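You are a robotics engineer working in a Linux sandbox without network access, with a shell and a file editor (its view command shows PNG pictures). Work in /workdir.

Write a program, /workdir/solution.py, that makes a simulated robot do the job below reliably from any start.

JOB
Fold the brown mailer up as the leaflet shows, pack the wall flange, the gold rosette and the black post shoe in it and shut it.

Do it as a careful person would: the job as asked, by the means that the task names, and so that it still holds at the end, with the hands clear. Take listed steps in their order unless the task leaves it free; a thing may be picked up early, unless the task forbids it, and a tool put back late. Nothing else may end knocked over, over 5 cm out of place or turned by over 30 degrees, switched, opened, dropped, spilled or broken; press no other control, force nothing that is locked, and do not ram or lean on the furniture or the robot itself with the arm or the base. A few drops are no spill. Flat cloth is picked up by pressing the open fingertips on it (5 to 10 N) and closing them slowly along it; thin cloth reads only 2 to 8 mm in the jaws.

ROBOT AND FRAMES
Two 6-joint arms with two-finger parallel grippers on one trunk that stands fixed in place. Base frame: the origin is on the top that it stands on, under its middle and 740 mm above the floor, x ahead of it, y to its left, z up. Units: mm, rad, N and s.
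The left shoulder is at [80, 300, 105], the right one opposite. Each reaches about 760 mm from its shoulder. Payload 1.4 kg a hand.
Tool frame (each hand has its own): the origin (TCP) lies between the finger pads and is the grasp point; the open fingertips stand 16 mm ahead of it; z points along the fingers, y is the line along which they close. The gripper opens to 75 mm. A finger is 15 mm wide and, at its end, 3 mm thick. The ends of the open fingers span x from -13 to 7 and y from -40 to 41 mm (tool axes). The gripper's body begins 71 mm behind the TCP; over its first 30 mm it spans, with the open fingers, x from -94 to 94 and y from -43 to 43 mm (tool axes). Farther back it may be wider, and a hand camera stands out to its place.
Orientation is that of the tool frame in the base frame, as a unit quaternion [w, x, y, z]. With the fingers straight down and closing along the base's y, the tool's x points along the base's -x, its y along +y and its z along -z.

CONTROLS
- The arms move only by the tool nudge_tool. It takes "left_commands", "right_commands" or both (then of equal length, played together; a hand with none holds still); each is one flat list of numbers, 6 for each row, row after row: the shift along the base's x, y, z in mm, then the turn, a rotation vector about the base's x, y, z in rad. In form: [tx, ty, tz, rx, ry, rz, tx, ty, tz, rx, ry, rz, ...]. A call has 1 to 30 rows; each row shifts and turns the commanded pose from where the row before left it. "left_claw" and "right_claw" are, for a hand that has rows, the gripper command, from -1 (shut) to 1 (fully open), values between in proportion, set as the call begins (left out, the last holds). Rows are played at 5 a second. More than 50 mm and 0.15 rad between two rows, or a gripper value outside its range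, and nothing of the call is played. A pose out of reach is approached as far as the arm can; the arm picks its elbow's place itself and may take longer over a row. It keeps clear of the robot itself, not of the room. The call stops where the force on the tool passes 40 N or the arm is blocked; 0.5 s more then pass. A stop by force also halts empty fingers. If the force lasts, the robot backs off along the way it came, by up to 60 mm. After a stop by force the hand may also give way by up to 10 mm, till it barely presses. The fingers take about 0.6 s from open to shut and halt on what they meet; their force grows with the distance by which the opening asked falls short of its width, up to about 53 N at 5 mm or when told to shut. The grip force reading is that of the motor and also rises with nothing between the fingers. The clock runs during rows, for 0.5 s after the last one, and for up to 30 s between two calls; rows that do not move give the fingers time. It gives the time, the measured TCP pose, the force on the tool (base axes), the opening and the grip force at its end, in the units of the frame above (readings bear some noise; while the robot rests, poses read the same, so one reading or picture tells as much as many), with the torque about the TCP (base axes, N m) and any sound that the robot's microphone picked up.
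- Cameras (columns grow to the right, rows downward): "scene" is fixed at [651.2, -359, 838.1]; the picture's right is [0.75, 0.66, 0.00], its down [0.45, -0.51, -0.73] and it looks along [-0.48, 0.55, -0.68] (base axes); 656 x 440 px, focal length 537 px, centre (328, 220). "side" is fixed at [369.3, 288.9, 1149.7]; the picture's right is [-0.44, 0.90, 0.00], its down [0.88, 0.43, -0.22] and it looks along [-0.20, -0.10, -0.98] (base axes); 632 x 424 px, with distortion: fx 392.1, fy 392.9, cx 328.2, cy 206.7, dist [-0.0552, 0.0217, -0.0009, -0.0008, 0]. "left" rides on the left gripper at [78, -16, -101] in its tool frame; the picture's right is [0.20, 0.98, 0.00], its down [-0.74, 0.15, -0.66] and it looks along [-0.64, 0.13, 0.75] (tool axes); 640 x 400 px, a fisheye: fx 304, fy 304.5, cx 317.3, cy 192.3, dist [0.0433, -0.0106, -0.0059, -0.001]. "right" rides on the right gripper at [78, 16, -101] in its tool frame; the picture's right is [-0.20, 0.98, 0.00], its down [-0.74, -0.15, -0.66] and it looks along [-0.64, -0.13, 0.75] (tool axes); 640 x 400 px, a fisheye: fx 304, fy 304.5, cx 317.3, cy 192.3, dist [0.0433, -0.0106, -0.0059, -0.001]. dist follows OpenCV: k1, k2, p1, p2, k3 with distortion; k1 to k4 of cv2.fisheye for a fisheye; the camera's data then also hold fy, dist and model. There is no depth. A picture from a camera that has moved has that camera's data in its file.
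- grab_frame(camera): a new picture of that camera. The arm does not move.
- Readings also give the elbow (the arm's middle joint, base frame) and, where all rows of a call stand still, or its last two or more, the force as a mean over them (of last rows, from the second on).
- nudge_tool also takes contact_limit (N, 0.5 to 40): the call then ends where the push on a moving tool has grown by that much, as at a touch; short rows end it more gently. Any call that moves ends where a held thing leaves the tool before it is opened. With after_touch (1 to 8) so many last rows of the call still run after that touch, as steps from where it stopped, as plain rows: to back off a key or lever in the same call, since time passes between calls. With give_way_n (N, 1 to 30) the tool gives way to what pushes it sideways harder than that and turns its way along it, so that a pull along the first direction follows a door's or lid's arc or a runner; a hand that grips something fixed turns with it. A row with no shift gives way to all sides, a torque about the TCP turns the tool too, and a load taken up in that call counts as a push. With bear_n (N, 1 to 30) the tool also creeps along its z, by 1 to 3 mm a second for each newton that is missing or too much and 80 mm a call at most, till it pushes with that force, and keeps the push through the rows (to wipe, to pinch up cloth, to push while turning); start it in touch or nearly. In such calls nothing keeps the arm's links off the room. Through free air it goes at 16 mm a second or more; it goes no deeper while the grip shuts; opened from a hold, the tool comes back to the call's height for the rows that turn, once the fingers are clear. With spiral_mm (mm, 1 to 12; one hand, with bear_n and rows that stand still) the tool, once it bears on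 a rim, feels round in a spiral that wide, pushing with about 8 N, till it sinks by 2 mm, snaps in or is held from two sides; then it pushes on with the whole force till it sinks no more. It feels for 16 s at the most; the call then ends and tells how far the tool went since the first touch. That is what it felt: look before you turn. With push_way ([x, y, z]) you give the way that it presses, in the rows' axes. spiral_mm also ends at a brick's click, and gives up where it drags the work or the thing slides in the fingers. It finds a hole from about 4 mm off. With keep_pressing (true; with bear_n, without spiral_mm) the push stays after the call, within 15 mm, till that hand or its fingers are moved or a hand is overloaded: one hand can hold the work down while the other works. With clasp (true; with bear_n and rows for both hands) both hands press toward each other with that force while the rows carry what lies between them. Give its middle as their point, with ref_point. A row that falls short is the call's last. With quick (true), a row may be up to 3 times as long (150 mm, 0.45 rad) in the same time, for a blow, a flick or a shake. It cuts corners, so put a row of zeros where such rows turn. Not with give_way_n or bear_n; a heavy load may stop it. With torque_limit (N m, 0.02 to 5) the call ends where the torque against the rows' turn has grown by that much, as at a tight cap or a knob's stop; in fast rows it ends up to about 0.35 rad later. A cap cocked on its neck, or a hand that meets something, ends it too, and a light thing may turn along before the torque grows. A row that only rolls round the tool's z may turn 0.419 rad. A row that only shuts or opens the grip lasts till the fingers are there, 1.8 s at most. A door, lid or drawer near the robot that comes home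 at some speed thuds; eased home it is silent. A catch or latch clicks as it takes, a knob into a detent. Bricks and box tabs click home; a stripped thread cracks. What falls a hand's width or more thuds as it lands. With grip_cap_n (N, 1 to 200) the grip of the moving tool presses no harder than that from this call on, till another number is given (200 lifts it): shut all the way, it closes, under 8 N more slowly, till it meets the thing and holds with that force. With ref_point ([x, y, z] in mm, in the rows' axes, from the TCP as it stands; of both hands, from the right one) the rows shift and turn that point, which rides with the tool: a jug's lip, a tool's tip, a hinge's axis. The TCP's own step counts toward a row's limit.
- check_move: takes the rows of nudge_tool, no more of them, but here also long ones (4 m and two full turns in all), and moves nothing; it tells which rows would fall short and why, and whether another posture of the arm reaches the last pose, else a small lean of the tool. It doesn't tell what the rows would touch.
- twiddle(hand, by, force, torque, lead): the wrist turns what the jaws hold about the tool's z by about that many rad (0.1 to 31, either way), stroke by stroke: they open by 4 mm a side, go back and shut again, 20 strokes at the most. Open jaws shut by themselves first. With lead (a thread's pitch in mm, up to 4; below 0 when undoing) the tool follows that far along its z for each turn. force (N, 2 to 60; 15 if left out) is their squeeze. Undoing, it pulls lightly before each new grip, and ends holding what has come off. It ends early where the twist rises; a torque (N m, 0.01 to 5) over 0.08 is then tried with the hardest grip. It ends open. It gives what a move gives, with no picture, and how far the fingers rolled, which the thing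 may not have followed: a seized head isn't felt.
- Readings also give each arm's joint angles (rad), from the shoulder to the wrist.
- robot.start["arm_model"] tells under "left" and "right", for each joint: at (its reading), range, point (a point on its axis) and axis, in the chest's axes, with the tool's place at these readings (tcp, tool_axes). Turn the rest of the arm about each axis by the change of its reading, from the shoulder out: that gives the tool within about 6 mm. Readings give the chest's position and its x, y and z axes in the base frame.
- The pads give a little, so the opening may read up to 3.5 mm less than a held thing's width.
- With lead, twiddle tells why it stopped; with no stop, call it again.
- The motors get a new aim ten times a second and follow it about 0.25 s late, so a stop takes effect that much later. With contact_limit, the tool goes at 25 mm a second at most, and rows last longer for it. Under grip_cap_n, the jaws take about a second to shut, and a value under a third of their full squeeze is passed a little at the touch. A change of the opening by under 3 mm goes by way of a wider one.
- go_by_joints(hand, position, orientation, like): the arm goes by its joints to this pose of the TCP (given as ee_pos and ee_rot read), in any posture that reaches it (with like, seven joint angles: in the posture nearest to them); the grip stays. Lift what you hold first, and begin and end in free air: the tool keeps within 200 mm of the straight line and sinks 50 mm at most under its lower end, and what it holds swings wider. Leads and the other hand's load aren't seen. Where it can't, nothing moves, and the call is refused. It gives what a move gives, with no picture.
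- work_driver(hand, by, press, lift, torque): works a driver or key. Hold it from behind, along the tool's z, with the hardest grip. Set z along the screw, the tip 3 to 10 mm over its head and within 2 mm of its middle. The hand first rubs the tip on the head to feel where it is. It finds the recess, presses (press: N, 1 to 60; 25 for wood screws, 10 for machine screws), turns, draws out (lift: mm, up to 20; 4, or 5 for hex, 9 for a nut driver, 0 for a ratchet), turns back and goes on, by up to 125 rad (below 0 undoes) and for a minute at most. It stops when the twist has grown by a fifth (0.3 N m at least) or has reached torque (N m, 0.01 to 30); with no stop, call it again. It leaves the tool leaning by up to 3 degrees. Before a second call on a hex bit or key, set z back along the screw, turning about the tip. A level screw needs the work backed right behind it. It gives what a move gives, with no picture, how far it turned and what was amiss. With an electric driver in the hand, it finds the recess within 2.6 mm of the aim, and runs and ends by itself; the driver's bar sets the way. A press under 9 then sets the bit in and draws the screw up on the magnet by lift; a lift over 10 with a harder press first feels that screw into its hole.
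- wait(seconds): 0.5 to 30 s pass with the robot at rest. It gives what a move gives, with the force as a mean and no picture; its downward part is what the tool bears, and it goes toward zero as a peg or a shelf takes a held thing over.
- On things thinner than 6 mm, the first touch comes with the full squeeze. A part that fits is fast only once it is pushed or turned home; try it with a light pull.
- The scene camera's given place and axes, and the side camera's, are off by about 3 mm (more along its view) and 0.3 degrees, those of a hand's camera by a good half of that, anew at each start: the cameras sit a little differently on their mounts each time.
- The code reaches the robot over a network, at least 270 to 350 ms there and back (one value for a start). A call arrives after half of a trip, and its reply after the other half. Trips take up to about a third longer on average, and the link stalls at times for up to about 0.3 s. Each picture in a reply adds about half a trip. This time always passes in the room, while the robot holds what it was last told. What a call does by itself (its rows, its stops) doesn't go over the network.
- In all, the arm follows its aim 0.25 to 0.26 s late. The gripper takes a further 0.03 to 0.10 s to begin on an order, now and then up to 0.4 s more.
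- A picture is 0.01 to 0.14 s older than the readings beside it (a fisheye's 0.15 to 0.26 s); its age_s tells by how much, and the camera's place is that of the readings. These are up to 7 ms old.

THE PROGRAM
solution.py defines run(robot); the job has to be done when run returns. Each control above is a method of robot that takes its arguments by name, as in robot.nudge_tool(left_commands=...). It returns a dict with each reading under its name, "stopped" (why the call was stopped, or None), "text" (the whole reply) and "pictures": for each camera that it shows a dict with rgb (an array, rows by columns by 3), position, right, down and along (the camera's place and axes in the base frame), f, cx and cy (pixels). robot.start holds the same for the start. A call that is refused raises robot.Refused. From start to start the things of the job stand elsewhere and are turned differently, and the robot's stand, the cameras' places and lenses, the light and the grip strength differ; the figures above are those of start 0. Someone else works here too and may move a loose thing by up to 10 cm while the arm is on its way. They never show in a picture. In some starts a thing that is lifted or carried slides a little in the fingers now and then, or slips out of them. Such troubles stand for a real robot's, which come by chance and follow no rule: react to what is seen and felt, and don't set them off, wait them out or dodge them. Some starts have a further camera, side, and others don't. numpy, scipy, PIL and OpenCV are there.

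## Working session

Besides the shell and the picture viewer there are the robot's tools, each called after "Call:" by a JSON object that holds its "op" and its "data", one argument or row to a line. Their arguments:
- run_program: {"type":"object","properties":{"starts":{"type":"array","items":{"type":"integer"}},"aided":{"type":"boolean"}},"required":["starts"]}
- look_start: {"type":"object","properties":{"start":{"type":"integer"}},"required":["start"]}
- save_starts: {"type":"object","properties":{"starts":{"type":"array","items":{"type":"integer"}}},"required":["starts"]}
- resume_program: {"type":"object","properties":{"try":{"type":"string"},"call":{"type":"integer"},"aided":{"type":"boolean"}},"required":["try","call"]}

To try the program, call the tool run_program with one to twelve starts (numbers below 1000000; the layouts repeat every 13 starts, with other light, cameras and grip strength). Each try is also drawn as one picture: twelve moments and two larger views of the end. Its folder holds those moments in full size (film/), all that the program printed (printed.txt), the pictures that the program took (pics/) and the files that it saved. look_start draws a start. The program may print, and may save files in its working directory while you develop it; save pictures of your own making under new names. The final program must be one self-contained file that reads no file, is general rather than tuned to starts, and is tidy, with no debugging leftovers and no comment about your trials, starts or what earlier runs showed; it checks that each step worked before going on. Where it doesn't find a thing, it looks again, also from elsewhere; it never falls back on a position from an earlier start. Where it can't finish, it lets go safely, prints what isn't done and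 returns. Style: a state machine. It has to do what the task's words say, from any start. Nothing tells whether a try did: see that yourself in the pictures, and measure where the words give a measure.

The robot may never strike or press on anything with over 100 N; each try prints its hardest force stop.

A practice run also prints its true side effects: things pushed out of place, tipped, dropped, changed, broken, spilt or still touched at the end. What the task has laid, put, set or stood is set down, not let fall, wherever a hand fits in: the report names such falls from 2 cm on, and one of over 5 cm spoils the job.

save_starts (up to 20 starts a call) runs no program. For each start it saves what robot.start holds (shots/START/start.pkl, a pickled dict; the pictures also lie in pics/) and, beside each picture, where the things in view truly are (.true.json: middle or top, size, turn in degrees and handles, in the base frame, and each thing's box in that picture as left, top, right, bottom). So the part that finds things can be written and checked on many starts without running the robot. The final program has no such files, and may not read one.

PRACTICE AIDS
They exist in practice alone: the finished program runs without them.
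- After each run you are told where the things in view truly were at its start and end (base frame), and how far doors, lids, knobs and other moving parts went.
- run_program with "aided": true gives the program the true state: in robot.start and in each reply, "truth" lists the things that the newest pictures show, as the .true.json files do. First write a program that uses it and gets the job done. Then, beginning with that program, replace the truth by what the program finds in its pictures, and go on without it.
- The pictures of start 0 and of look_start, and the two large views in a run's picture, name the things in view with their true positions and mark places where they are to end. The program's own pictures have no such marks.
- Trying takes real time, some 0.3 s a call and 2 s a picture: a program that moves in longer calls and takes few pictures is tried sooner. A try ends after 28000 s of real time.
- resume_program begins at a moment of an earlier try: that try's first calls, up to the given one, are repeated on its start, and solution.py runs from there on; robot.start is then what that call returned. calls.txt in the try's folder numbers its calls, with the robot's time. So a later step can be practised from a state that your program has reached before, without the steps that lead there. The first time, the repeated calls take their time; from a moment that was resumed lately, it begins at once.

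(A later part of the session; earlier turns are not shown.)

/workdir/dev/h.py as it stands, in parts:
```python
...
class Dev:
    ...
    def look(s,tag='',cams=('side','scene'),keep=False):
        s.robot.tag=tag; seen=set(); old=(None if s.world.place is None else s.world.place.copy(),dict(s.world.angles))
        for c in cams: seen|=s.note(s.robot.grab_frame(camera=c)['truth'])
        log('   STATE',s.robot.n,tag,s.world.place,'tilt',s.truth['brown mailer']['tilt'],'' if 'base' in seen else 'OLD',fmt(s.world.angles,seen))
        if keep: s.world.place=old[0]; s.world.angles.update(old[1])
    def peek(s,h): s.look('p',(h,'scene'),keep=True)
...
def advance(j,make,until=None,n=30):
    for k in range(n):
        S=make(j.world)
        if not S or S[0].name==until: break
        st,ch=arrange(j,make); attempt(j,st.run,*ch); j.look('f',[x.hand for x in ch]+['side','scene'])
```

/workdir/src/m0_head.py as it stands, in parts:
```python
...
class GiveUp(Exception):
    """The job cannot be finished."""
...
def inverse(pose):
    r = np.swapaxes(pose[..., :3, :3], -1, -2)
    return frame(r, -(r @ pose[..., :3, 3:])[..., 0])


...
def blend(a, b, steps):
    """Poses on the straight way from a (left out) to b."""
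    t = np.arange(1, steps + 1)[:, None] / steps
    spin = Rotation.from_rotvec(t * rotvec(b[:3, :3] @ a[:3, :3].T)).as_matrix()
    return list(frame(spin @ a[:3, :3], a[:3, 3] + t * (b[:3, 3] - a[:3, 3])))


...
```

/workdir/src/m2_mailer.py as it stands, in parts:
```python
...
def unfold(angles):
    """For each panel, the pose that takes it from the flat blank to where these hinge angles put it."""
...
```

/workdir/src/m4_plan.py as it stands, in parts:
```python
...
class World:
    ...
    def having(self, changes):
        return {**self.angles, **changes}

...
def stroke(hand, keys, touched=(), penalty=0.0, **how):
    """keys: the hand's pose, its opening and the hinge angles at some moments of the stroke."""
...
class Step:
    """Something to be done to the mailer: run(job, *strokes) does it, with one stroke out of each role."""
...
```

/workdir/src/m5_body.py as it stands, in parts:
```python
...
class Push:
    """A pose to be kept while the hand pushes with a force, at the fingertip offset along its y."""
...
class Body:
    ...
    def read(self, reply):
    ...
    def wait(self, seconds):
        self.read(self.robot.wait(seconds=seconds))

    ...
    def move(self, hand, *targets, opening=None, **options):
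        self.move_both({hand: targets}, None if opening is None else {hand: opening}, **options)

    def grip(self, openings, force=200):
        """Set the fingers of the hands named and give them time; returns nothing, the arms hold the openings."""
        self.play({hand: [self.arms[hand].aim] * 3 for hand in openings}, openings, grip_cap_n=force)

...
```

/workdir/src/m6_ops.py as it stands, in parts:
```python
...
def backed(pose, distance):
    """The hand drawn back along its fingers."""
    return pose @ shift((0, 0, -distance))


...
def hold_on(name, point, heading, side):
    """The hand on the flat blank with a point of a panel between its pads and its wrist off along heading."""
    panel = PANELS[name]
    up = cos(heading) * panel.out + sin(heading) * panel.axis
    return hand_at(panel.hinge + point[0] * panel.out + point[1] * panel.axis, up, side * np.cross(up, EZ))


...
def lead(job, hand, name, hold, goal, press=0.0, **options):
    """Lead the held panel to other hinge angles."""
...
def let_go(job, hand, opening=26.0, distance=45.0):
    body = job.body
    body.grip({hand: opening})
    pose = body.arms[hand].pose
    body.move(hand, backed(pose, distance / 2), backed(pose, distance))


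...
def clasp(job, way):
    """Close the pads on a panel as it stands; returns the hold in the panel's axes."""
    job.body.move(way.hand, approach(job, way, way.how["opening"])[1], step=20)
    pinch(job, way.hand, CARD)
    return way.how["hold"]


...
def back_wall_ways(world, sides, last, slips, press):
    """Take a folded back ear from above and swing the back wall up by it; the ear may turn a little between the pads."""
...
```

```bash
cd /workdir; cat src/m5_body.py src/m6_ops.py
```

```text
# -------------------------------------------------------------------------------------- motion

@dataclass
class Push:
    """A pose to be kept while the hand pushes with a force, at the fingertip offset along its y."""
    pose: np.ndarray
    force: np.ndarray
    offset: float = 0.0


class Body:
    """Moves the arms through true poses and keeps their readings."""

    def __init__(self, robot, world):
        self.robot = robot
        self.arms = {hand: Arm(hand) for hand in HANDS}
        self.planner = Planner(self.arms, world)
        self.reply = None
        self.read(robot.start)
        for arm in self.arms.values():
            arm.aim = arm.q

    def read(self, reply):
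        self.reply = reply
        for hand, arm in self.arms.items():
            w, x, y, z = reply[hand + "_ee_rot"]
            tcp = frame(Rotation.from_quat([x, y, z, w]).as_matrix(), reply[hand + "_ee_pos"])
            arm.q = backward(hand, tcp @ TCP_TO_TIPS)[0]
            arm.opening = reply[hand + "_gripper_width"]
            arm.force = np.array(reply[hand + "_ft_force"])

    def wait(self, seconds):
        self.read(self.robot.wait(seconds=seconds))

    def aim_for(self, hand, target):
        """The soft joints push as hard as their aim lies beyond where they are."""
        pose = target.pose if isinstance(target, Push) else target
        q, margin = self.arms[hand].solve(pose)
        if margin < -4:
            raise Setback("a pose is out of reach")
        if isinstance(target, Push):
            links = self.arms[hand].links(q)
            q = q + joint_torques(links, target.force, pose[:3, 3] + target.offset * pose[:3, 1]) / STIFFNESS
        return np.clip(q, JOINT_LOW + 0.003, JOINT_HIGH - 0.003)

    def play(self, aims, openings=None, step=45.0, **options):
        """Take the arms through lists of joint angles; tells whether they got through."""
        count = max(len(path) for path in aims.values())
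        paths = {h: np.array([self.arms[h].aim, *path] + [path[-1]] * (count - len(path))) for h, path in aims.items()}
        rows = {h: [path[0]] for h, path in paths.items()}
        for i in range(count):
            for parts in itertools.count(1):
                legs = {h: along(path[i], path[i + 1], np.arange(parts + 1) / parts) for h, path in paths.items()}
                steps = np.vstack([self.commands(h, leg) for h, leg in legs.items()])
                if norm(steps[:, :3]).max() < step and norm(steps[:, 3:]).max() < 0.14 * min(1, 0.3 + step / 45):
                    break
            for h, leg in legs.items():
                rows[h] += list(leg[1:])
        for first in range(0, len(rows[next(iter(rows))]) - 1, 30):
            call = dict(options)
            for h, path in rows.items():
                part = np.array(path[first:first + 31])
                call[h + "_commands"] = self.commands(h, part).ravel().tolist()
                self.arms[h].aim = part[-1]
                if openings and h in openings:
                    call[h + "_claw"] = float(np.clip(openings[h] / 37.5 - 1, -1, 1))
            self.read(self.robot.nudge_tool(**call))
            if self.reply["stopped"]:
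                for h in rows:
                    self.arms[h].aim = self.arms[h].q
                return False
            if any("out of reach" in key for key in self.reply):
                return False
        return True

    @staticmethod
    def commands(hand, q):
        tcp = forward(hand, q).pose @ inverse(TCP_TO_TIPS)
        spin = rotvec(tcp[1:, :3, :3] @ np.swapaxes(tcp[:-1, :3, :3], 1, 2))
        return np.hstack([np.diff(tcp[:, :3, 3], axis=0), spin])

    def move_both(self, targets, openings=None, **options):
        aims = {hand: [self.aim_for(hand, t) for t in path] for hand, path in targets.items()}
        if not self.play(aims, openings, **options):
            raise Setback("a move was stopped")

    def move(self, hand, *targets, opening=None, **options):
        self.move_both({hand: targets}, None if opening is None else {hand: opening}, **options)

    def grip(self, openings, force=200):
        """Set the fingers of the hands named and give them time; returns nothing, the arms hold the openings."""
        self.play({hand: [self.arms[hand].aim] * 3 for hand in openings}, openings, grip_cap_n=force)

    def touch_down(self, hand, pose):
        """Lower the fingertips lightly onto what is expected at pose; returns how much higher they came to rest."""
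        self.move(hand, raised(pose, 8), raised(pose, -7), step=12)
        return self.arms[hand].pose[2, 3] - pose[2, 3] - 0.5

    def travel(self, hand, pose, opening=None):
        """Go round whatever is in the way to a pose in free air."""
        arm, goal = self.arms[hand], self.aim_for(hand, pose)
        if not self.play({hand: self.planner.route(hand, goal)}, None if opening is None else {hand: opening}):
            raise Setback("the arm was stopped on its way")
        if np.abs(arm.q - goal).max() > 0.022:       # an earlier stop has shifted the aim
            arm.aim = arm.q
            self.play({hand: [goal]})

    def can_reach(self, hand, targets):
        """Asks the controller whether it would take the arm through these targets."""
        aims = np.array([self.arms[hand].aim] + [self.aim_for(hand, target) for target in targets])
        return "fall short" not in self.robot.check_move(**{hand + "_commands": self.commands(hand, aims).ravel().tolist()})["text"]

    def park(self, hand):
        heading = vec(cos(28), SIGN[hand] * sin(28), 0)
        rest = hand_at(vec(60, 300 * SIGN[hand], 150) + 300 * heading, EZ, -heading, 25)
        if norm(self.arms[hand].pose[:3, 3] - rest[:3, 3]) > 40:
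            self.travel(hand, rest)


# ------------------------------------------------------------------------------- folding steps

FLAP_LENGTH = {"front": 70.5, "back ear": 52.0, "front ear": 52.0, "inner": 69.0}
FLAP_SPOTS = {"front": (-78, -45, 45, 78), "back ear": (0,), "inner": (0,)}     # along the hinge


def kind(name):
    return name if isinstance(name, str) else name[0]


def backed(pose, distance):
    """The hand drawn back along its fingers."""
    return pose @ shift((0, 0, -distance))


def raised(pose, height):
    return shift(height * EZ) @ pose


def flap_angle(angles, name):
    """The slope of a flap that lies on the table; an inner wall hangs on three creases."""
    if kind(name) == "inner":
        return sum(angles[part, name[1]] for part in ("outer", "top", "inner"))
    return angles[name]


def approach(job, way, opening):
    """Take the hand to where a stroke begins and look at the mailer once more from there."""
    job.busy[way.hand] = way
    job.body.travel(way.hand, job.world.pose @ way.poses[0], opening)
    job.confirm(way.hand)
    poses = job.world.pose @ way.poses
    if not job.body.can_reach(way.hand, [Push(pose, -press * EZ) for pose, press in zip(poses, way.how.get("press", [0] * 30))]):
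        raise Setback("the stroke is out of reach")
    return poses


def prise_step(world, name):
    """One fingertip presses on the crease, the other nips the flap's edge, and the hand rolls over."""
    panel, span = PANELS[name], FLAP_LENGTH[kind(name)] * cos(flap_angle(world.angles, name))
    opening = min(75.0, span + 10)
    inset = max(opening - span - 5, 1)
    ways = []
    for hand, spot, side, tilt, roll in itertools.product(HANDS, FLAP_SPOTS[kind(name)], (1, -1), (0, 15, 30), (46, 40, 34)):
        pivot = panel.hinge + spot * panel.axis - inset * panel.out + CARD / 2 * EZ
        level = hand_at(pivot + opening / 2 * panel.out, EZ, side * panel.axis, tilt)
        keys = [(raised(level, 45), opening, world.angles)]
        keys += [(turn(panel.axis, a, pivot) @ level, opening, world.having({name: world.angles[name] + a})) for a in (0, roll)]
        ways.append(stroke(hand, keys, (name, panel.parent, "base"), (46 - roll) / 2 + tilt / 8, press=(0, 25, 25),
                           name=name, level=level, pivot=pivot, opening=opening, span=span, roll=roll))
    return Step(f"prise up the {kind(name)}", prise, [ways], [world.having({name: a}) for a in (20, 50)],
                -12 * (flap_angle(world.angles, name) > 12))


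def prise(job, way):
    name, level, pivot, opening, span = (way.how[key] for key in ("name", "level", "pivot", "opening", "span"))
    approach(job, way, opening)
    body, arm, box, panel, hand = job.body, job.body.arms[way.hand], job.world.pose, PANELS[name], way.hand
    inward = -np.sign(level[:3, 1] @ panel.out)
    force = -25 * EZ - 2 * box[:3, :3] @ panel.out
    down = turn(panel.axis, -2.2, pivot) @ level
    down = raised(down, body.touch_down(hand, box @ down))
    body.move(hand, Push(box @ down, force, 0.45 * inward * opening), step=12)
    down = shift((span / 2 - 2 - (down[:3, 3] - panel.hinge) @ panel.out) * panel.out) @ down
    body.move(hand, *[Push(box @ down, force, 0.45 * inward * span)] * 4, opening=span - 4, grip_cap_n=25)
    body.grip({hand: 0}, 16)
    if arm.opening < span - 12:
        body.move(hand, box @ down, box @ raised(down, 30), opening=opening)
        raise Setback("the fingertip missed the flap's edge")
    pivot = down[:3, 3] - span / 2 * panel.out
    rolled = [box @ turn(panel.axis, a, pivot) @ down for a in np.linspace(6, way.how["roll"] + 2, 8)]
    body.play({hand: [body.aim_for(hand, Push(pose, share * force, inward * span / 2))
                      for pose, share in zip(rolled, np.linspace(1, 0.55, 8))]})
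    body.wait(4)
    body.move(hand, *[Push(rolled[-1], -12 * EZ, inward * span / 2)] * 2, rolled[-1], opening=span + 10, grip_cap_n=200)
    body.move(hand, backed(rolled[-1], 15), raised(backed(rolled[-1], 30), 25))
    job.world.angles[name] = set_after(job.world.angles[name] + way.how["roll"])


def hold_on(name, point, heading, side):
    """The hand on the flat blank with a point of a panel between its pads and its wrist off along heading."""
    panel = PANELS[name]
    up = cos(heading) * panel.out + sin(heading) * panel.axis
    return hand_at(panel.hinge + point[0] * panel.out + point[1] * panel.axis, up, side * np.cross(up, EZ))


def clasping(hand, name, hold, states, opening=24.0, approach=45.0, touched=(), penalty=0.0, **how):
    """A stroke in which the hand takes a panel between its pads and leads it through these hinge angles."""
    poses = [unfold(angles)[name] @ hold for angles in states]
    keys = [(backed(poses[0], approach), opening, states[0]), (poses[0], opening, states[0])]
    keys += [(pose, 3.0, angles) for pose, angles in zip(poses[1:], states[1:])]
    return stroke(hand, keys, (name, *touched), penalty, name=name, hold=hold, opening=opening, approach=approach, **how)


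def flap_holds(name, overlap):
    """Ways to hold a flap that stands up from the table, with how far the hand is tilted."""
    depth = FLAP_LENGTH[kind(name)] - overlap
    return [(hold_on(name, (depth, spot), 0, side) @ turn(EY, -tilt), tilt)
            for spot in FLAP_SPOTS[kind(name)] for side in (1, -1) for tilt in (0, 15, 30)]


def crease_step(world, name, rest):
    """Take a raised flap between the pads and bend it so far that it springs back to rest, or part of that way."""
    panel, length, slope = PANELS[name], FLAP_LENGTH[kind(name)], world.angles[name]
    ways = []
    for (askew, penalty), part in itertools.product(((0, 0), (14, 0), (26, 0), (36, 3), (45, 10)), (False, True)):
        first, last = slope + askew, 108 if part else held_for(rest)
        overlap = min(26, (length * sin(slope) - 6) / sin(first))
        if not 42 < first < 100 or overlap < 8 or (part and slope > 52):
            continue
        opening = overlap * np.tan(np.radians(askew)) + 19
        edge = [length * (cos(a) * panel.out + sin(a) * EZ) for a in (slope, first)]
        inward = cos(first) * EZ - sin(first) * panel.out
        offset = shift(edge[0] - edge[1] + (opening / 2 - 9) * inward)
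        states = [world.having({name: a}) for a in (first, (first + last) / 2, last)]
        for hand, (hold, tilt) in itertools.product(HANDS, flap_holds(name, overlap)):
            poses = [unfold(angles)[name] @ hold for angles in states]
            keys = [(backed(offset @ poses[0], 40), opening, world.angles), (offset @ poses[0], opening, world.angles)]
            keys += [(pose, CARD, angles) for pose, angles in zip(poses, states)]
            ways.append(stroke(hand, keys, (name,), penalty + 7 * part + tilt / 8, name=name, hold=hold,
                               opening=opening, first=first, last=last))
    return Step(f"fold the {kind(name)}", crease, [ways], [world.having({name: a}) for a in (slope, 60, 100, 140)], 2)


def crease(job, way):
    body, world, hand = job.body, job.world, way.hand
    name, hold, last = way.how["name"], way.how["hold"], way.how["last"]
    astride, goal = approach(job, way, way.how["opening"])[1:3]
    body.move(hand, astride, step=20)
    body.grip({hand: 0}, 15)
    body.move(hand, *blend(astride, goal, 4), opening=0, grip_cap_n=200)
    check_pads(job, hand, CARD)
    world.angles[name] = way.how["first"]
    lead(job, hand, name, hold, {name: last}, press=3)
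    body.wait(5)
    lead(job, hand, name, hold, {name: set_after(last)})
    let_go(job, hand)


def pinch(job, hand, thickness, force=200):
    """Close the pads, lightly at first."""
    job.body.grip({hand: 0}, 15)
    job.body.grip({hand: 0}, force)
    check_pads(job, hand, thickness)


def check_pads(job, hand, thickness):
    if abs(job.body.arms[hand].opening + 0.7 - thickness) > 1.0 + thickness / 6:
        let_go(job, hand, 25 + thickness)
        raise Setback("the card is not between the pads")


def lead(job, hand, name, hold, goal, press=0.0, **options):
    """Lead the held panel to other hinge angles."""
    world = job.world
    steps = int(max(abs(goal[k] - world.angles[k]) for k in goal) // 8) + 1
    states = [world.having({k: world.angles[k] + (a - world.angles[k]) * (i + 1) / steps for k, a in goal.items()})
              for i in range(steps)]
    job.body.move(hand, *[Push(world.pose @ unfold(a)[name] @ hold, -press * EZ) for a in states], **options)
    world.angles.update(goal)


def let_go(job, hand, opening=26.0, distance=45.0):
    body = job.body
    body.grip({hand: opening})
    pose = body.arms[hand].pose
    body.move(hand, backed(pose, distance / 2), backed(pose, distance))


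# ------------------------------------------------------------------------ holding and sliding

def is_locked(angles, s):
    return angles["outer", s] > 80 and angles["top", s] + angles["inner", s] > 170


def wall_holds(world, s, **how):
    """Ways to take a finished side wall, three layers thick, from above."""
    ways = []
    for hand, y, camera, tilt in itertools.product(HANDS, (-15, 10), (-EY, EY), (0, 20, 35, 50)):
        pose = hand_at(vec(s * 95, y, 44), EZ, camera, tilt * -camera[1])
        keys = [(backed(pose, 45), 36, world.angles), (pose, 36, world.angles)]
        touched = [(part, s) for part in ("outer", "top", "inner", "front ear", "back ear")]
        ways.append(stroke(hand, keys, touched, tilt / 20, opening=36.0, thickness=10.0, **how))
    return ways


def sliding_holds(world):
    """Ways to take hold of something that stands up from the mailer, to slide it by."""
    angles, ways = world.angles, []
    for s in (1, -1):
        if is_locked(angles, s):
            ways += wall_holds(world, s)
    if ways:
        return ways
    for name in ["front"] + [("back ear", s) for s in (1, -1) if angles["back"] < 8]:
        if 55 < angles[name] < 105:
            ways += [clasping(hand, name, hold, [angles], penalty=tilt / 8, thickness=CARD)
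                     for hand in HANDS for hold, tilt in flap_holds(name, 26)]
    return ways


def take_hold(job, way):
    """Close the pads on an upright wall; returns the hand's pose in the mailer's axes."""
    body, world, hand = job.body, job.world, way.hand
    hold = approach(job, way, way.how["opening"])[-1]
    body.move(hand, hold, step=20)
    pinch(job, hand, way.how["thickness"], 40)
    pose = body.arms[hand].pose
    world.place[:2] += ((pose - hold)[:3, 3] @ hold[:3, 1]) * hold[:2, 1]
    return inverse(world.pose) @ pose


def slide(job, way, path):
    """Slide the mailer through the places of a path."""
    job.body.park(OTHER[way.hand])
    hold = take_hold(job, way)
    path = path.copy()
    path[:, 2] = np.unwrap(path[:, 2], period=360)
    path[1:-1] = (path[:-2] + 2 * path[1:-1] + path[2:]) / 4
    job.body.move(way.hand, *[Push(on_table(place) @ hold, -0.5 * EZ) for place in path[1:]], step=18)
    job.world.place = (path[-1] + (0, 0, wrap(path[-1, 2]) - path[-1, 2]))
    let_go(job, way.hand, way.how["opening"])


def pressing_ways(world, states):
    """Ways to pin the blank to the table with the open fingertips while it goes through these hinge angles."""
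    spots = [("base", x, y) for x in (-50, 50) for y in (-15, 20)] + [("back", x, 95) for x in (-45, 45)]
    spots += [("lid", 0, 180)] + [(("outer", s), s * 135, 0) for s in (1, -1)]
    ways = []
    for hand, (name, x, y), heading, tilt in itertools.product(HANDS, spots, range(0, 360, 45), (0, 25)):
        if all(unfold(angles)[name][2, 2] > cos(4) for angles in states):
            pose = hand_at(vec(x, y, CARD), EZ, vec(cos(heading), sin(heading), 0), tilt)
            keys = [(raised(pose, 60), 50, world.angles)] + [(pose, 50, angles) for angles in states]
            ways.append(stroke(hand, keys, (name, "base"), tilt / 8, press=[0] + [18] * len(states)))
    return ways


def press_down(job, way):
    pose = approach(job, way, 50)[1]
    job.body.move(way.hand, Push(raised(pose, job.body.touch_down(way.hand, pose)), -18 * EZ), step=15)


def lift_off(job, way):
    pose = job.body.arms[way.hand].pose
    job.body.move(way.hand, pose, raised(pose, 15), raised(pose, 60), step=20)


# --------------------------------------------------------------------------- ears and back wall

def front_ear_step(world, s, rest):
    """Take a front ear from above and swing it in, all the way or, where the wrist runs out, part of it."""
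    name, ways = ("front ear", s), []
    first = world.angles[name]
    for hand, side, tilt, part in itertools.product(HANDS, (1, -1), (0, 15, 30), (False, True)):
        if not (part and first > 25):
            last = 95 if part else held_for(rest)
            hold = hold_on(name, (34, s * 10), s * (90 - tilt), side)
            states = [world.having({name: a}) for a in np.linspace(first, last, 5)]
            ways.append(clasping(hand, name, hold, states, penalty=8 * part, last=last, thickness=CARD))
    sweep = [world.having({name: a}) for a in (first, 45, 90)]
    return Step("fold in a front ear", fold_front_ear, [ways, pressing_ways(world, sweep)], sweep, 2 * (first > 25))


def clasp(job, way):
    """Close the pads on a panel as it stands; returns the hold in the panel's axes."""
    job.body.move(way.hand, approach(job, way, way.how["opening"])[1], step=20)
    pinch(job, way.hand, CARD)
    return way.how["hold"]


def fold_front_ear(job, way, holder):
    name, last = way.how["name"], way.how["last"]
    press_down(job, holder)
    hold = clasp(job, way)
    lead(job, way.hand, name, hold, {name: last})
    job.body.wait(5)
    lead(job, way.hand, name, hold, {name: set_after(last)})
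    let_go(job, way.hand)
    lift_off(job, holder)


def back_wall_ways(world, sides, last, slips, press):
    """Take a folded back ear from above and swing the back wall up by it; the ear may turn a little between the pads."""
    ways, first = [], world.angles["back"]
    for hand, s, side, lean, slip in itertools.product(HANDS, sides, (1, -1), (44, 52, 60), slips):
        name, keys = ("back ear", s), []
        for part in np.linspace(0, 1, 5):
            angles = world.having({name: 90, "back": first + part * (last - first)})
            hold = backed(hold_on(name, (42, -s * 3), s * (lean - last + slip * (1 - part)), side), -10)
            keys.append((unfold(angles)[name] @ hold, CARD, angles))
        keys[:1] = [(backed(keys[0][0], away), 24, keys[0][2]) for away in (50, 0)]
        ways.append(stroke(hand, keys, (name,), slip / 4, press=[0, 0] + [press] * 4, name=name, hold=hold,
                           opening=24.0, last=last, lean=lean, slip=slip))
    return ways


def back_wall_step(world):
    sweep = [world.having({"back": a}) for a in (8, 30, 92)]
    return Step("raise the back wall", raise_back_wall, [back_wall_ways(world, (1, -1), 93, (0, 15, 30), 14)], sweep)


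def swing_back_wall(job, way):
    clasp(job, way)
    poses, force = job.world.pose @ way.poses, -way.how["press"][-1] * EZ
    job.body.move(way.hand, *[Push(pose, force) for a, b in zip(poses[1:], poses[2:]) for pose in blend(a, b, 3)])
    job.world.angles.update({way.how["name"]: 90, "back": way.how["last"]})


def raise_back_wall(job, way):
    """The mailer would tip over backwards if the wall were left much lower than this leaves it."""
    swing_back_wall(job, way)
    job.body.wait(8)
    job.peek(way.hand)
    lead(job, way.hand, way.how["name"], way.how["hold"], {"back": 47}, press=2)
    let_go(job, way.hand)


# ---------------------------------------------------------------------------------- side walls

def side_hand(s, x, z, lean, tilt, opening, finger):
    """The hand across a side wall with its inner (1) or outer (-1) fingertip at x, z; it leans out and tilts to the front."""
    up, across = vec(s * sin(lean), 0, cos(lean)), vec(s * cos(lean), 0, -sin(lean))
    return hand_at(vec(s * x, 4 - 0.25 * z, z) + finger * opening / 2 * across, up, -EY, tilt)


def roll_in_step(world, s):
    """Scoop the flap up with shut fingers, then open them across it and fold the inner wall down between them."""
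    upright = world.having({"back": 90})
    ways = []
    for hand, low, high, early, tilt in itertools.product(HANDS, (45, 30), (45, 35, 25), (0, 15, 30), (20, 30, 40)):
        half = (early + tilt) / 2
        # (x, z, lean, tilt, opening, finger) of the hand; (outer wall, inner wall's slope) that go with it
        course = [((268, 50, low, early, 0, 1), (0, 20)), ((250, 6, low, early, 0, 1), (0, 20)),
                  ((226, 8, low, early, 0, 1), (5, 28)), ((217, 42, low, early, 0, 1), (15, 42)),
                  ((190, 78, (low + high) / 2, half, 0, 1), (32, 60)), ((150, 98, high, tilt, 0, 1), (50, 80)),
                  ((110, 104, high, tilt, 68, 1), (68, 112)), ((78, 92, high, tilt, 68, 1), (75, 152)),
                  ((103, 42, high * 0.8, tilt, 58, -1), (88, 178)), ((103, 24, 10, tilt, 46, -1), (88, 225)),
                  ((103, 24, 0, tilt, 20, -1), (88, 260))]
        keys = [(side_hand(s, *at), at[4], {**upright, ("outer", s): outer, ("top", s): (slope - outer) / 2, ("inner", s): (slope - outer) / 2})
                for at, (outer, slope) in course]
        keys.append((backed(keys[-1][0], 70), 30, keys[-1][2]))
        touched = [(part, s) for part in ("outer", "top", "inner", "front ear", "back ear")]
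        ways.append(stroke(hand, keys, touched, (90 - low - high) / 6, s=s, low=low, high=high, early=early, tilt=tilt,
                           openings=[key[1] for key in keys]))
    holds = wall_holds(world, -s) if is_locked(world.angles, -s) else back_wall_ways(world, (-s,), 91, (0,), 15)
    return Step("roll in a side wall", roll_in, [ways, holds], [{**upright, ("outer", s): a} for a in (15, 45)])


def roll_in(job, way, holder):
    body, world, hand, s = job.body, job.world, way.hand, way.how["s"]
    if "name" in holder.how:
        swing_back_wall(job, holder)
    else:
        body.move(holder.hand, Push(world.pose @ take_hold(job, holder), -12 * EZ))
    job.peek(holder.hand)
    poses = approach(job, way, 0)
    for before, pose, opening in zip(poses, poses[1:-1], way.how["openings"][1:]):
        body.move(hand, *blend(before, pose, 4), opening=opening, step=20)
        job.peek(holder.hand)
    body.grip({hand: 0}, 30)
    job.peek(holder.hand)
    let_go(job, hand, 40, 70)
    job.peek(holder.hand)
    body.move(holder.hand, body.arms[holder.hand].pose)
    let_go(job, holder.hand, holder.how["opening"])


def folding_steps(world):
    """The steps that may come next in making the tray."""
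    angles, steps = world.angles, []
    flaps = [name for name in ("front", ("back ear", 1), ("back ear", -1)) if angles[name] < 78 and angles["back"] < 20]
    for name in flaps:
        if angles[name] < 42:
            steps.append(prise_step(world, name))
        if angles[name] > 12:
            steps.append(crease_step(world, name, 93 if name == "front" else 91))
    if not steps and angles["back"] < 30:
        steps.append(back_wall_step(world))
    steps = steps or [front_ear_step(world, s, 90) for s in (1, -1) if angles["front ear", s] < 80]
    steps = steps or [prise_step(world, ("inner", s)) for s in (1, -1) if flap_angle(angles, ("inner", s)) < 12]
    return steps or [roll_in_step(world, s) for s in (1, -1) if not is_locked(angles, s)]
```

```bash
cd /workdir; cat dev/h.py dev/load.py dev/seq.py dev/t11.py dev/t14.py last.sh mont.py solution.py
```

```text
"""dev harness: truth-based looks, logging"""
import sys,os,pickle,glob,time,traceback
sys.path.insert(0,'/workdir/dev')
from load import load
load(globals())
np.set_printoptions(precision=1,suppress=True,linewidth=200)
LOG=open('log.txt','w')
def log(*a): print(*a,file=LOG,flush=True)
NAMES={'front wall':'front','back wall':'back','lid':'lid','tuck flap':'tuck'}
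for w,s in (('left',-1),('right',1)):
    for a,b in (('front ear','front ear'),('back ear','back ear'),('outer wall','outer'),('wall top','top'),('inner wall','inner'),('lid wing','wing')): NAMES[w+' '+a]=(b,s)
def short(n): return n if isinstance(n,str) else ('R' if n[1]>0 else 'L')+{'front ear':'Fe','back ear':'Be','outer':'o','top':'t','inner':'i','wing':'w'}[n[0]]
def fmt(a,seen=None): return ' '.join(f"{short(n)}={v:.0f}{'' if seen is None or n in seen else '?'}" for n,v in a.items() if abs(v)>1)
class Spy:
    def __init__(s,r): s.r=r; s.n=0; s.start=dict(r.start); s.Refused=r.Refused; s.shots=[]; s.tag=''; s.last=r.start
    def __getattr__(s,n):
        def f(**k):
            r=getattr(s.r,n)(**k); s.n+=1; s.text=r['text']
            if 'left_ee_pos' in r: s.last=r
            if n=='nudge_tool':
                ex={a:str(b)[:200] for a,b in r.items() if b and('out of reach' in a or a=='stopped' or 'sound' in a or 'heard' in a)}
                s.job.body.read(r); log(s.n,*[s.job.tips(h) for h in HANDS if h+'_commands' in k],ex or '')
                if 'click' in r['text'] or 'thud' in r['text']: log('   SOUND',[l for l in r['text'].split('\n') if 'click' in l or 'thud' in l])
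            if n=='grab_frame':
                c=k['camera']; p=r['pictures'][c]
                pickle.dump(dict(cam=c,tag=s.tag,pic=p,truth=r.get('truth'),read={a:b for a,b in s.last.items() if a not in('pictures','truth','text')}),open(f'p{s.n:03d}.pkl','wb'))
                cv2.imwrite(f's{s.n:03d}_{c}_{s.tag}.png',p['rgb'][:,:,::-1])
            return r
        return f
class Dev:
    def __init__(s,robot):
        s.robot=Spy(robot); s.robot.job=s; s.world=World(); s.truth={}
        s.start=int(os.getcwd().split('start')[-1].split('_')[0]); resumed='arm_model' not in robot.start
        if 'left_ee_pos' not in s.robot.start: s.robot.start=s.robot.wait(seconds=.5)
        s.body=Body(s.robot,s.world); s.planner=s.body.planner
        for h,x in pickle.load(open(f'/workdir/dev/cal{s.start}.pkl','rb')).items(): s.body.arms[h].offsets=x
        s.note(robot.start.get('truth') or [])
        for f in glob.glob(f'/workdir/shots/{s.start}/pics/*.true.json'):
            import json
            for t in json.load(open(f))['things']:
                if t['name']=='gold rosette': s.world.board=on_table([*t['centre'][:2],t['yaw']])
    def tips(s,h):
        a=s.body.arms[h]; B=np.eye(4) if s.world.place is None else s.world.pose; P=inverse(B)@a.pose; t=carry(P,np.array([[0,a.opening/2,0],[0,-a.opening/2,0]]))
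        f=lambda v,d=0:','.join(f'{x:.{d}f}' for x in v)
        return f"{h[0].upper()} ({f(t[0,:2])},{t[0,2]:.1f})({f(t[1,:2])},{t[1,2]:.1f}) up({f(-P[:3,2],2)}) F({f(B[:3,:3].T@a.force)}) w{a.opening:.1f}"
    def note(s,T):
        seen=set()
        for t in T:
            s.truth[t['name']]=t; n=NAMES.get(t['name'].replace('brown mailer ',''))
            if n: s.world.angles[n]=t['now']; seen.add(n)
            if t['name']=='brown mailer': s.world.place=vec(*t['centre'][:2],t['yaw']); seen.add('base')
        return seen
    def look(s,tag='',cams=('side','scene'),keep=False):
        s.robot.tag=tag; seen=set(); old=(None if s.world.place is None else s.world.place.copy(),dict(s.world.angles))
        for c in cams: seen|=s.note(s.robot.grab_frame(camera=c)['truth'])
        log('   STATE',s.robot.n,tag,s.world.place,'tilt',s.truth['brown mailer']['tilt'],'' if 'base' in seen else 'OLD',fmt(s.world.angles,seen))
        if keep: s.world.place=old[0]; s.world.angles.update(old[1])
    def peek(s,h): s.look('p',(h,'scene'),keep=True)
    def confirm(s,h): s.look('c',(h,))
    def choose(s,roles,tag=''):
        t=time.time(); sc,ch=s.planner.rate(roles,s.world.place[None])
        if ch[0] is None: raise Setback(('no way',tag,[max(w.merit for w in r) for r in roles]))
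        log('   WAY',tag,sc.round(1),[(w.hand,round(float(w.merit),1),{k:round(float(v),1) for k,v in w.how.items() if np.isscalar(v) and not isinstance(v,str)},w.poses[1 if len(w.poses)>1 else 0][:3,3]) for w in ch[0]],f'{time.time()-t:.1f}s')
        return ch[0]
    def err(s,h,pose):
        e=s.body.arms[h].pose; log('   err',h,s.world.pose[:3,:3].T@(e[:3,3]-pose[:3,3]),s.world.pose[:3,:3].T@np.degrees(rotvec(e[:3,:3]@pose[:3,:3].T)))
def guarded(f):
    def run(robot):
        j=Dev(robot)
        try: f(j)
        except Exception as e:
            log('STOP',repr(e),[(os.path.basename(x.filename),x.lineno) for x in traceback.extract_tb(e.__traceback__)]); j.look('stop')
    return run

def desc(ch): return ' | '.join(f'{w.hand} m{w.merit:.0f} '+' '.join(short(v) if k=='name' else f'{k}={v:.0f}' for k,v in w.how.items() if k=='name' or np.isscalar(v) and k not in('opening','approach','thickness','span'))+f' {w.poses[1][:3,3].round()}' for w in ch)
def arrange(j,make,good=12):
    w,p=j.world,j.planner; S=make(w); k=0
    for n in range(14):
        t=time.time(); v,_,st,ch=p.choose(S,w.place[None],np.zeros(1))
        if v<good-3*k and sliding_holds(w) and k<3:
            k+=1; F=Floor(p,sliding_holds(w)); cells=np.argwhere((F.effort<1e5)&((F.room>5)|(F.effort==0))); at=tuple(cells.T)
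            v2,i,st2,_=p.choose(S,F.grid[at],F.effort[at]); legs=F.legs(tuple(cells[i]))
            log('   MOVE',st2 and st2.name,'here',round(v,1),'to',F.grid[at][i],round(v2,1),f'{time.time()-t:.0f}s')
            if legs and v2>v:
                for way,path in legs:
                    log('   leg',way.hand,way.how.get('name'),len(path),path[0],path[-1]); attempt(j,lambda j,way:slide(j,way,path),way); j.look('moved',(way.hand,'side'))
                S=make(w); continue
        if st is None: raise Setback('no way')
        for h in HANDS:
            if h!=ch[-1].hand: j.body.park(h)
        log('   WAY',st.name,round(v,1),desc(ch)); return st,ch
    raise Setback('all refused')
def attempt(j,f,*a):
    j.busy={}
    try: f(j,*a)
    except Setback as e:
        log('   SETBACK',e,j.robot.text[:170] if 'reach' in str(e) else ''); w=list(j.busy.values())[-1]; j.planner.shunned.append((w.hand,j.world.pose@w.poses[-1])); j.bad=getattr(j,'bad',0)+1
        if j.bad>4: raise GiveUp('setbacks')
        for h in list(j.busy)[::-1]:
            j.body.grip({h:max(30,j.body.arms[h].opening+10)}); j.body.play({h:[j.body.arms[h].aim+j.body.aim_for(h,backed(j.body.arms[h].pose,45))-j.body.arms[h].q]})
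def advance(j,make,until=None,n=30):
    for k in range(n):
        S=make(j.world)
        if not S or S[0].name==until: break
        st,ch=arrange(j,make); attempt(j,st.run,*ch); j.look('f',[x.hand for x in ch]+['side','scene'])
import glob
def source(pat='m*.py'): return ''.join(open(f).read() for f in sorted(glob.glob('/workdir/src/'+pat)))
def load(g,pat='m*.py'):
    for f in sorted(glob.glob('/workdir/src/'+pat)): exec(compile(open(f).read(),f,'exec'),g)
from t11 import *
def apply(w,st,ch):
    a=w.angles; h=ch[0].how; f=st.run
    if f is prise: a[h['name']]=0.45*(a[h['name']]*2+h['roll'])
    elif f is raise_back_wall: a['back']=46
    elif f is roll_in: s=h['s']; a.update({'back':90,('outer',s):90,('top',s):90,('inner',s):90})
    else: a[h['name']]=set_after(h['last'])
    return f"{f.__name__[:2]}{short(h['name']) if 'name' in h else ''}:{ch[0].hand[0]}"
def sim(lay,dp=(0,0,0),make=None):
    w,p=mk(lay); w.place=LAY[lay]['p']+dp; out=[]
    for k in range(30):
        S=folding_steps(w)
        if not S: break
        v,_,st,ch=p.choose(S,w.place[None],np.zeros(1))
        if v<12 and sliding_holds(w):
            F=Floor(p,sliding_holds(w)); cells=np.argwhere((F.effort<1e5)&((F.room>5)|(F.effort==0))); at=tuple(cells.T)
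            v,i,st,ch=p.choose(S,F.grid[at],F.effort[at]); P=F.grid[at][i]
            out.append(f'-{len(F.legs(tuple(cells[i])))}>({P[0]:.0f},{P[1]:.0f},{wrap(P[2]):.0f})'); w.place=P.copy()
        if st is None: out.append('STUCK '+S[0].name); break
        out.append(apply(w,st,ch)+f'{v:.0f}')
    return out,w,p
if __name__=='__main__':
    for lay in map(int,sys.argv[1:]):
        t=time.time(); o=sim(lay)[0]; print(lay,LAY[lay]['p'],' '.join(o),f'{time.time()-t:.0f}s',flush=True)
from h import *
import json
LAY={}
for s in range(13):
    for f in glob.glob(f'/workdir/shots/{s}/pics/*.true.json'):
        for t in json.load(open(f))['things']:
            if t['name']=='brown mailer': LAY.setdefault(s,{})['p']=vec(*t['centre'][:2],t['yaw'])
            if t['name']=='gold rosette': LAY.setdefault(s,{})['b']=on_table([*t['centre'][:2],t['yaw']])
def mk(s=None):
    w=World(); w.board=None if s is None else LAY[s]['b']; return w,Planner({h:Arm(h) for h in HANDS},w)
if __name__=='__main__':
    w,p=mk(); P=np.array([LAY[s]['p'] for s in range(13)])
    for n in ('front',('back ear',1),('back ear',-1),('inner',1),('inner',-1)):
        t=time.time(); a=p.rate(prise_ways(w,n),P); b=p.rate(crease_ways(w,n,88),P)
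        print(n,round(time.time()-t,1)); print('  prise ',a[0].round(),[c and c[0].hand[0]+str(c[0].how['roll']) for c in a[1]]); print('  crease',b[0].round(),[c and c[0].hand[0] for c in b[1]])
        print('  room  ',w.standing_room(P,w.having({n:60})).round())
from t11 import *
w,p=mk(12); w.angles.update({'front':83,('back ear',1):88,('back ear',-1):86})
P=np.array([(x,y,a) for x in range(110,271,20) for y in range(-330,331,30) for a in range(-180,180,10)],float)
sweep=[w.having({'back':a}) for a in (8,30,92)]
room=np.min([w.head_room(P,a) for a in sweep]+[w.standing_room(P)],0); P=P[room>4]; print(len(P))
for slip in (0,10,20):
    ways=back_wall_ways(w,(1,-1),93,(slip,),12); print(slip,[(x.how['lean'],round(x.merit)) for x in ways[:6]])
    sc,ch=p.rate([ways],P); print((sc>5).sum(),(sc>10).sum(),(sc>15).sum())
    for i in np.argsort(-sc)[:6]:
        if ch[i]: print('  ',P[i],round(sc[i]),desc(ch[i]))
#!/bin/bash
# usage: last.sh [cols scale glob]
d=$(ls -d /workdir/runs/* | tail -1); echo $d
sed -E "s, R\[[^]]*\] F\[[^]]*\] w75 $,," $d/log.txt > /tmp/l.txt; cut -c1-${W:-260} /tmp/l.txt | sed -e 's/the force on the tool changed by as much.*/touch/' | grep -E "${G:-.}"
[ -n "$1" ] && python3 /workdir/mont.py /workdir/v/a.png $1 $2 $d/s${3:-??_*}.png
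import sys,cv2,numpy as np
def mont(files,out,cols=3,scale=1.0):
    ims=[cv2.imread(f) for f in files]
    ims=[i for i in ims if i is not None]
    h=max(i.shape[0] for i in ims); w=max(i.shape[1] for i in ims)
    rows=(len(ims)+cols-1)//cols
    M=np.zeros((rows*h,cols*w,3),np.uint8)
    for k,i in enumerate(ims):
        M[(k//cols)*h:(k//cols)*h+i.shape[0],(k%cols)*w:(k%cols)*w+i.shape[1]]=i
    if scale!=1: M=cv2.resize(M,None,fx=scale,fy=scale,interpolation=cv2.INTER_AREA if scale<1 else cv2.INTER_CUBIC)
    cv2.imwrite(out,M)
if __name__=='__main__':
    mont(sys.argv[4:],sys.argv[1],int(sys.argv[2]),float(sys.argv[3]))
import sys; sys.path.insert(0,'/workdir/dev')
from h import *
@guarded
def run(j):
    j.look('a')

    advance(j,folding_steps,'roll in a side wall',18)
```

View /workdir/start0/pics/000_scene.png

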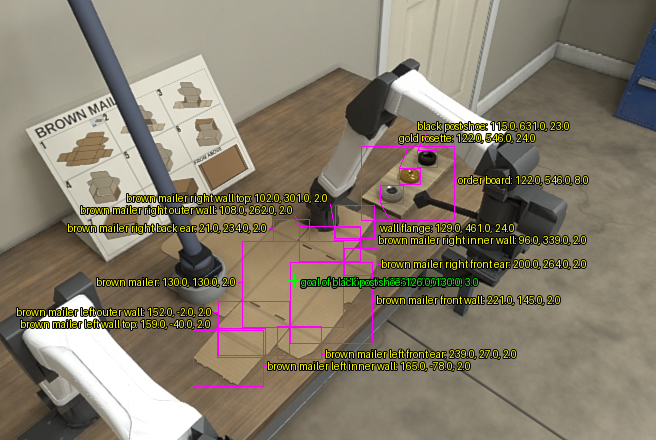

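```bash
cd /workdir; ls runs | tail -8; G='STATE|WAY|MOVE|SETB|STOP' ; grep -E "$G" runs/041_start12/log.txt | cut -c1-220 | head -20; echo; grep -E "$G" runs/042_start12/log.txt | cut -c1-220 | head -30; cat dev/cam.py
```

```text
035_start12
036_start12
037_start12
038_start12
039_start12
040_start12
041_start12
042_start12
   STATE 2 a [196. -80. -33.] tilt 0  front=83 RBe=88 LFe=-16 LBe=86
   WAY raise the back wall 13.2 left m11 LBe last=75 lean=20 [-95.  98.  34.] | right m15  [135.   0.   3.]
   STATE 5 c [196. -80. -33.] tilt 0  front=83 RBe=88 LFe=-16? LBe=86
   STATE 10 c [196. -80. -33.] tilt 0  front=83 RBe=88 LFe=-16? LBe=86 Lw=1
   STATE 24 f [196. -81. -33.] tilt 0  front=82 back=32 RBe=88 LFe=-16? LBe=89 Lw=1
   WAY fold in a front ear 20.2 right m17 RFe last=95 [129. -62.  41.] | left m18  [-50.  20.   3.]
   STATE 27 c [196. -81. -33.] tilt 0  front=82 back=32 RBe=88 LFe=-16 LBe=89 Lw=1
   STATE 32 c [196. -81. -33.] tilt 0  front=82 back=32 RBe=88? LFe=-16 LBe=89 Lw=1
   STATE 46 f [196. -80. -33.] tilt 0  front=82 back=32 RFe=54 RBe=88 LFe=-16 LBe=89 Lw=1
   WAY fold in a front ear 14.4 right m10 RFe last=151 [115. -35.  45.] | left m19  [-50.  20.   3.]
   STATE 50 c [196. -80. -33.] tilt 0  front=82 back=32 RFe=54? RBe=88 LFe=-16 LBe=89 Lw=1
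   STATE 55 c [196. -80. -33.] tilt 0  front=82 back=32 RFe=54 RBe=88 LFe=-16 LBe=89 Lw=1?
   STATE 69 f [199. -80. -31.] tilt 0  front=80 back=32 RFe=87 RBe=88 LFe=-16 LBe=88 Lw=1
   MOVE fold in a front ear here -inf to [181.  19. 221.] 17.3 3s
   STATE 73 c [199. -80. -31.] tilt 0  front=80 back=32 RFe=87 RBe=88 LFe=-16 LBe=88 Lw=1?
   STATE 82 moved [ 162.   27. -128.] tilt 24  front=77 back=29 RFe=87 RBe=88 LFe=-16 LBe=88 Lw=1?
   MOVE fold the front here -inf to [ 198.   27. -128.] 21.4 2s
   STATE 86 c [ 181.  -46. -159.] tilt 35  front=69 back=35 tuck=1 RFe=87 RBe=88? Ro=1 LFe=-16 LBe=88? Lw=1? Lo=-5 Lt=1
   SETBACK the card is not between the pads 
   STATE 96 moved [ 181.  -46. -159.] tilt 35  front=69 back=35 tuck=1 RFe=87 RBe=88? Ro=1 LFe=-16 LBe=88 Lw=1? Lo=-5 Lt=1

   STATE 2 a [196. -80. -33.] tilt 0  front=83 RBe=88 LFe=-16 LBe=86
   MOVE raise the back wall here -inf to [ 160. -179.  -21.] 13.6 3s
   STATE 5 c [196. -80. -33.] tilt 0  front=83 RBe=88 LFe=-16 LBe=86
   STATE 14 moved [ 172. -163.  -26.] tilt 0  front=79 RBe=88 LFe=-16 LBe=86
   WAY raise the back wall 10.4 right m9 RBe last=93 lean=52 slip=30 [95. 87. 23.]
   STATE 16 c [ 172. -163.  -26.] tilt 0  front=79 RBe=88 LFe=-16? LBe=86
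   STATE 24 p [ 158. -190.  -30.] tilt 0  front=114 back=30 RBe=88 LFe=-16? LBe=86
   STATE 30 f [ 165. -175.  -29.] tilt 3  front=87 back=3 RBe=86 LFe=-16? LBe=86
   WAY raise the back wall 12.1 right m11 RBe last=93 lean=52 slip=30 [95. 86. 24.]
   STATE 33 c [ 165. -175.  -29.] tilt 3  front=87 back=3 RBe=86 LFe=-16? LBe=86
   STATE 41 p [ 160. -185.  -33.] tilt 0  front=102 back=45 RBe=88 LFe=-16? LBe=86
   STATE 47 f [ 163. -181.  -34.] tilt 3  front=87 back=8 RBe=88 LFe=-16? LBe=86
   MOVE raise the back wall here -inf to [ 163. -181.  -22.] 11.4 1s
   STATE 49 c [ 164. -180.  -34.] tilt 8  front=84 back=8 RBe=88 LFe=-16 LBe=86
   STATE 58 moved [ 169. -172.  -26.] tilt 9  front=78 back=9 RFe=1 RBe=88 LFe=-16 LBe=86
   MOVE fold the front here -inf to [187. -73. -26.] 17.3 1s
   STATE 60 c [ 169. -172.  -26.] tilt 9  front=78 back=9 RFe=1 RBe=88 LFe=-16 LBe=86
   STATE 69 moved [186. -74. -27.] tilt 9  front=73 back=10 RBe=88 LFe=-16 LBe=86
   WAY fold the front 18.7 left m15 front first=99 last=156 [-45. -74.  42.]
   STATE 73 c [186. -74. -27.] tilt 9  front=73 back=10 RBe=88 LFe=-16 LBe=86
   STATE 85 f [187. -74. -26.] tilt 11  front=82 back=12 RFe=-4 RBe=88 LFe=-16 LBe=86
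   WAY raise the back wall 16.0 right m14 RBe last=93 lean=52 slip=30 [95. 82. 28.]
   STATE 88 c [201. -68. -24.] tilt 12  front=83 back=12 RFe=-4 RBe=88 LFe=-16? LBe=86
   STATE 96 p [201. -70. -24.] tilt 0  front=83 back=56 RFe=-4 RBe=89 LFe=-16? LBe=86
   STATE 102 f [195. -88. -24.] tilt 15  front=83 back=21 RFe=-4 RBe=88 LFe=-16? LBe=86
   WAY raise the back wall 14.6 right m19 RBe last=93 lean=52 slip=15 [95. 74. 32.]
   STATE 104 c [195. -88. -24.] tilt 15  front=83 back=21 RFe=-4 RBe=88 LFe=-16? LBe=86
   STATE 112 p [195. -91. -24.] tilt 0  front=83 back=61 RFe=-4 RBe=89 LFe=-16? LBe=86
   STATE 118 f [ 190. -102.  -24.] tilt 17  front=83 back=28 RFe=-4 RBe=88 LFe=-16? LBe=86
   WAY raise the back wall 21.4 right m19 RBe last=93 lean=52 slip=15 [95. 70. 34.]
import numpy as np, cv2
def camR(p): return np.array([p['right'],p['down'],p['along']],float)
def lens(p,c):
    """camera-frame points -> pixels"""
    c=np.asarray(c,float); x,y,z=c[...,0],c[...,1],c[...,2]
    fy=p.get('fy',p['f']); d=p.get('dist')
    if p.get('model')=='fisheye':
        r=np.hypot(x,y)+1e-9; t=np.arctan2(r,z); t2=t*t
        k=t*(1+t2*(d[0]+t2*(d[1]+t2*(d[2]+t2*d[3]))))/r
        k=np.where(t>1.35,1e3,k)
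        u,v=x*k,y*k
    else:
        z=np.where(z<1,1e-3,z); u,v=x/z,y/z
        if d is not None:
            r2=np.minimum(u*u+v*v,2.0); k=1+r2*(d[0]+r2*(d[1]+r2*d[4]))
            u,v=u*k+2*d[2]*u*v+d[3]*(r2+2*u*u),v*k+d[2]*(r2+2*v*v)+2*d[3]*u*v
    return np.stack([p['f']*u+p['cx'],fy*v+p['cy']],-1)
def project(p,X): return lens(p,(np.asarray(X,float)-p['position'])@camR(p).T)
def ray(p,uv):
    uv=np.asarray(uv,float); fy=p.get('fy',p['f']); d=p.get('dist')
    a=np.stack([(uv[...,0]-p['cx'])/p['f'],(uv[...,1]-p['cy'])/fy],-1)
    if p.get('model')=='fisheye':
        r=np.linalg.norm(a,axis=-1)+1e-12; t=r.copy()
        for _ in range(12):
            t2=t*t; t=r/(1+t2*(d[0]+t2*(d[1]+t2*(d[2]+t2*d[3]))))
        c=np.concatenate([a*(np.sin(t)/r)[...,None],np.cos(t)[...,None]],-1)
    else:
        c=np.concatenate([a,np.ones_like(a[...,:1])],-1)
        if d is not None:
            for _ in range(8):
                e=lens(p,c*1000)-uv; c[...,0]-=e[...,0]/p['f']; c[...,1]-=e[...,1]/fy
        c/=np.linalg.norm(c,axis=-1,keepdims=True)
    return c@camR(p)
def onplane(p,uv,z):
    r=ray(p,uv); return p['position']+r*((z-p['position'][2])/r[...,2:3])
def ortho(p,o,ex,ey,xs,ys):
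    X=np.asarray(o,float)+xs[None,:,None]*np.asarray(ex,float)+ys[:,None,None]*np.asarray(ey,float)
    uv=project(p,X).astype(np.float32)
    return cv2.remap(p['rgb'],uv[...,0],uv[...,1],cv2.INTER_CUBIC)
```

```bash
cd /workdir; python3 - <<'E'
import re
s=open('src/m6_ops.py').read()
a=s.index('def back_wall_ways'); b=s.index('# ---------------------------------------------------------------------------------- side walls')
s=s[:a]+'''def back_wall_ways(world, sides, swings, press):
    """Take a folded back ear from above. The hand swings the wall up by it until it leans clear of the lid;
    from there, pressing the ear down levers the wall upright while the ear turns between the pads."""
    ways, first = [], world.angles["back"]
    for hand, s, side, lean, swing in itertools.product(HANDS, sides, (1, -1), (44, 52, 60), swings):
        name, middle = ("back ear", s), min(first + swing, UPRIGHT)

        def key(back, leaning):
            angles = world.having({name: 90, "back": back})
            return unfold(angles)[name] @ backed(hold_on(name, (42, -s * 5), s * (leaning - back), side), -10), CARD, angles

        keys = [key(back, lean - middle + back) for back in np.linspace(first, middle, 3)]
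        keys += [key(back, lean) for back in np.linspace(middle, UPRIGHT, 3)[1:]]
        keys[:1] = [(backed(keys[0][0], away), 24, keys[0][2]) for away in (50, 0)]
        if middle > 40:
            ways.append(stroke(hand, keys, (name,), (UPRIGHT - middle) / 10, press=[0, 0, 8, 8, press, press], name=name,
                               hold=inverse(unfold(keys[-1][2])[name]) @ keys[-1][0], opening=24.0, lean=lean, swing=swing))
    return ways


def back_wall_step(world):
    sweep = [world.having({"back": a}) for a in (8, 30, 92)]
    return Step("raise the back wall", raise_back_wall, [back_wall_ways(world, (1, -1), (46, 58), 20)], sweep)


def swing_back_wall(job, way):
    body, hand = job.body, way.hand
    clasp(job, way)
    poses = job.world.pose @ way.poses
    legs = [[Push(pose, -press * EZ) for pose in blend(a, b, 3)] for a, b, press in zip(poses[1:], poses[2:], way.how["press"][2:])]
    body.move(hand, *legs[0], *legs[1])
    job.peek(hand)
    body.grip({hand: 0}, 16)
    body.move(hand, *legs[2], *legs[3], legs[3][-1], step=15)
    body.grip({hand: 0})
    job.world.angles.update({way.how["name"]: 90, "back": UPRIGHT})


def raise_back_wall(job, way):
    """The mailer would tip over backwards if the wall were left much lower than this leaves it."""
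    swing_back_wall(job, way)
    job.body.wait(8)
    job.peek(way.hand)
    lead(job, way.hand, way.how["name"], way.how["hold"], {"back": 47}, press=2)
    let_go(job, way.hand)


'''+s[b:]
s=s.replace('''FLAP_LENGTH = {''','''UPRIGHT = 93.0      # where a long wall stops, with its ears on the base
FLAP_LENGTH = {''',1)
s=s.replace("back_wall_ways(world, (-s,), 91, (0,), 15)","back_wall_ways(world, (-s,), (0, 20, 46), 18)")
open('src/m6_ops.py','w').write(s)
s=open('dev/h.py').read()
s=s.replace('''    for k in range(n):
        S=make(j.world)
        if not S or S[0].name==until: break
''','''    names=[]
    for k in range(n):
        S=make(j.world)
        if not S or S[0].name==until: break
        names.append(str(sorted(x.name for x in S))+str(len(S)))
        if names[-3:].count(names[-1])>2+2*('ear' in names[-1]) or abs(j.truth['brown mailer']['tilt'])>8: raise GiveUp('no progress')
''')
open('dev/h.py','w').write(s)
E
cat > solution.py <<'E'
import sys; sys.path.insert(0,'/workdir/dev')
from h import *
@guarded
def run(j):
    j.look('a')
    advance(j,folding_steps,'roll in a side wall',10)
E
```

```text
(no output)
```

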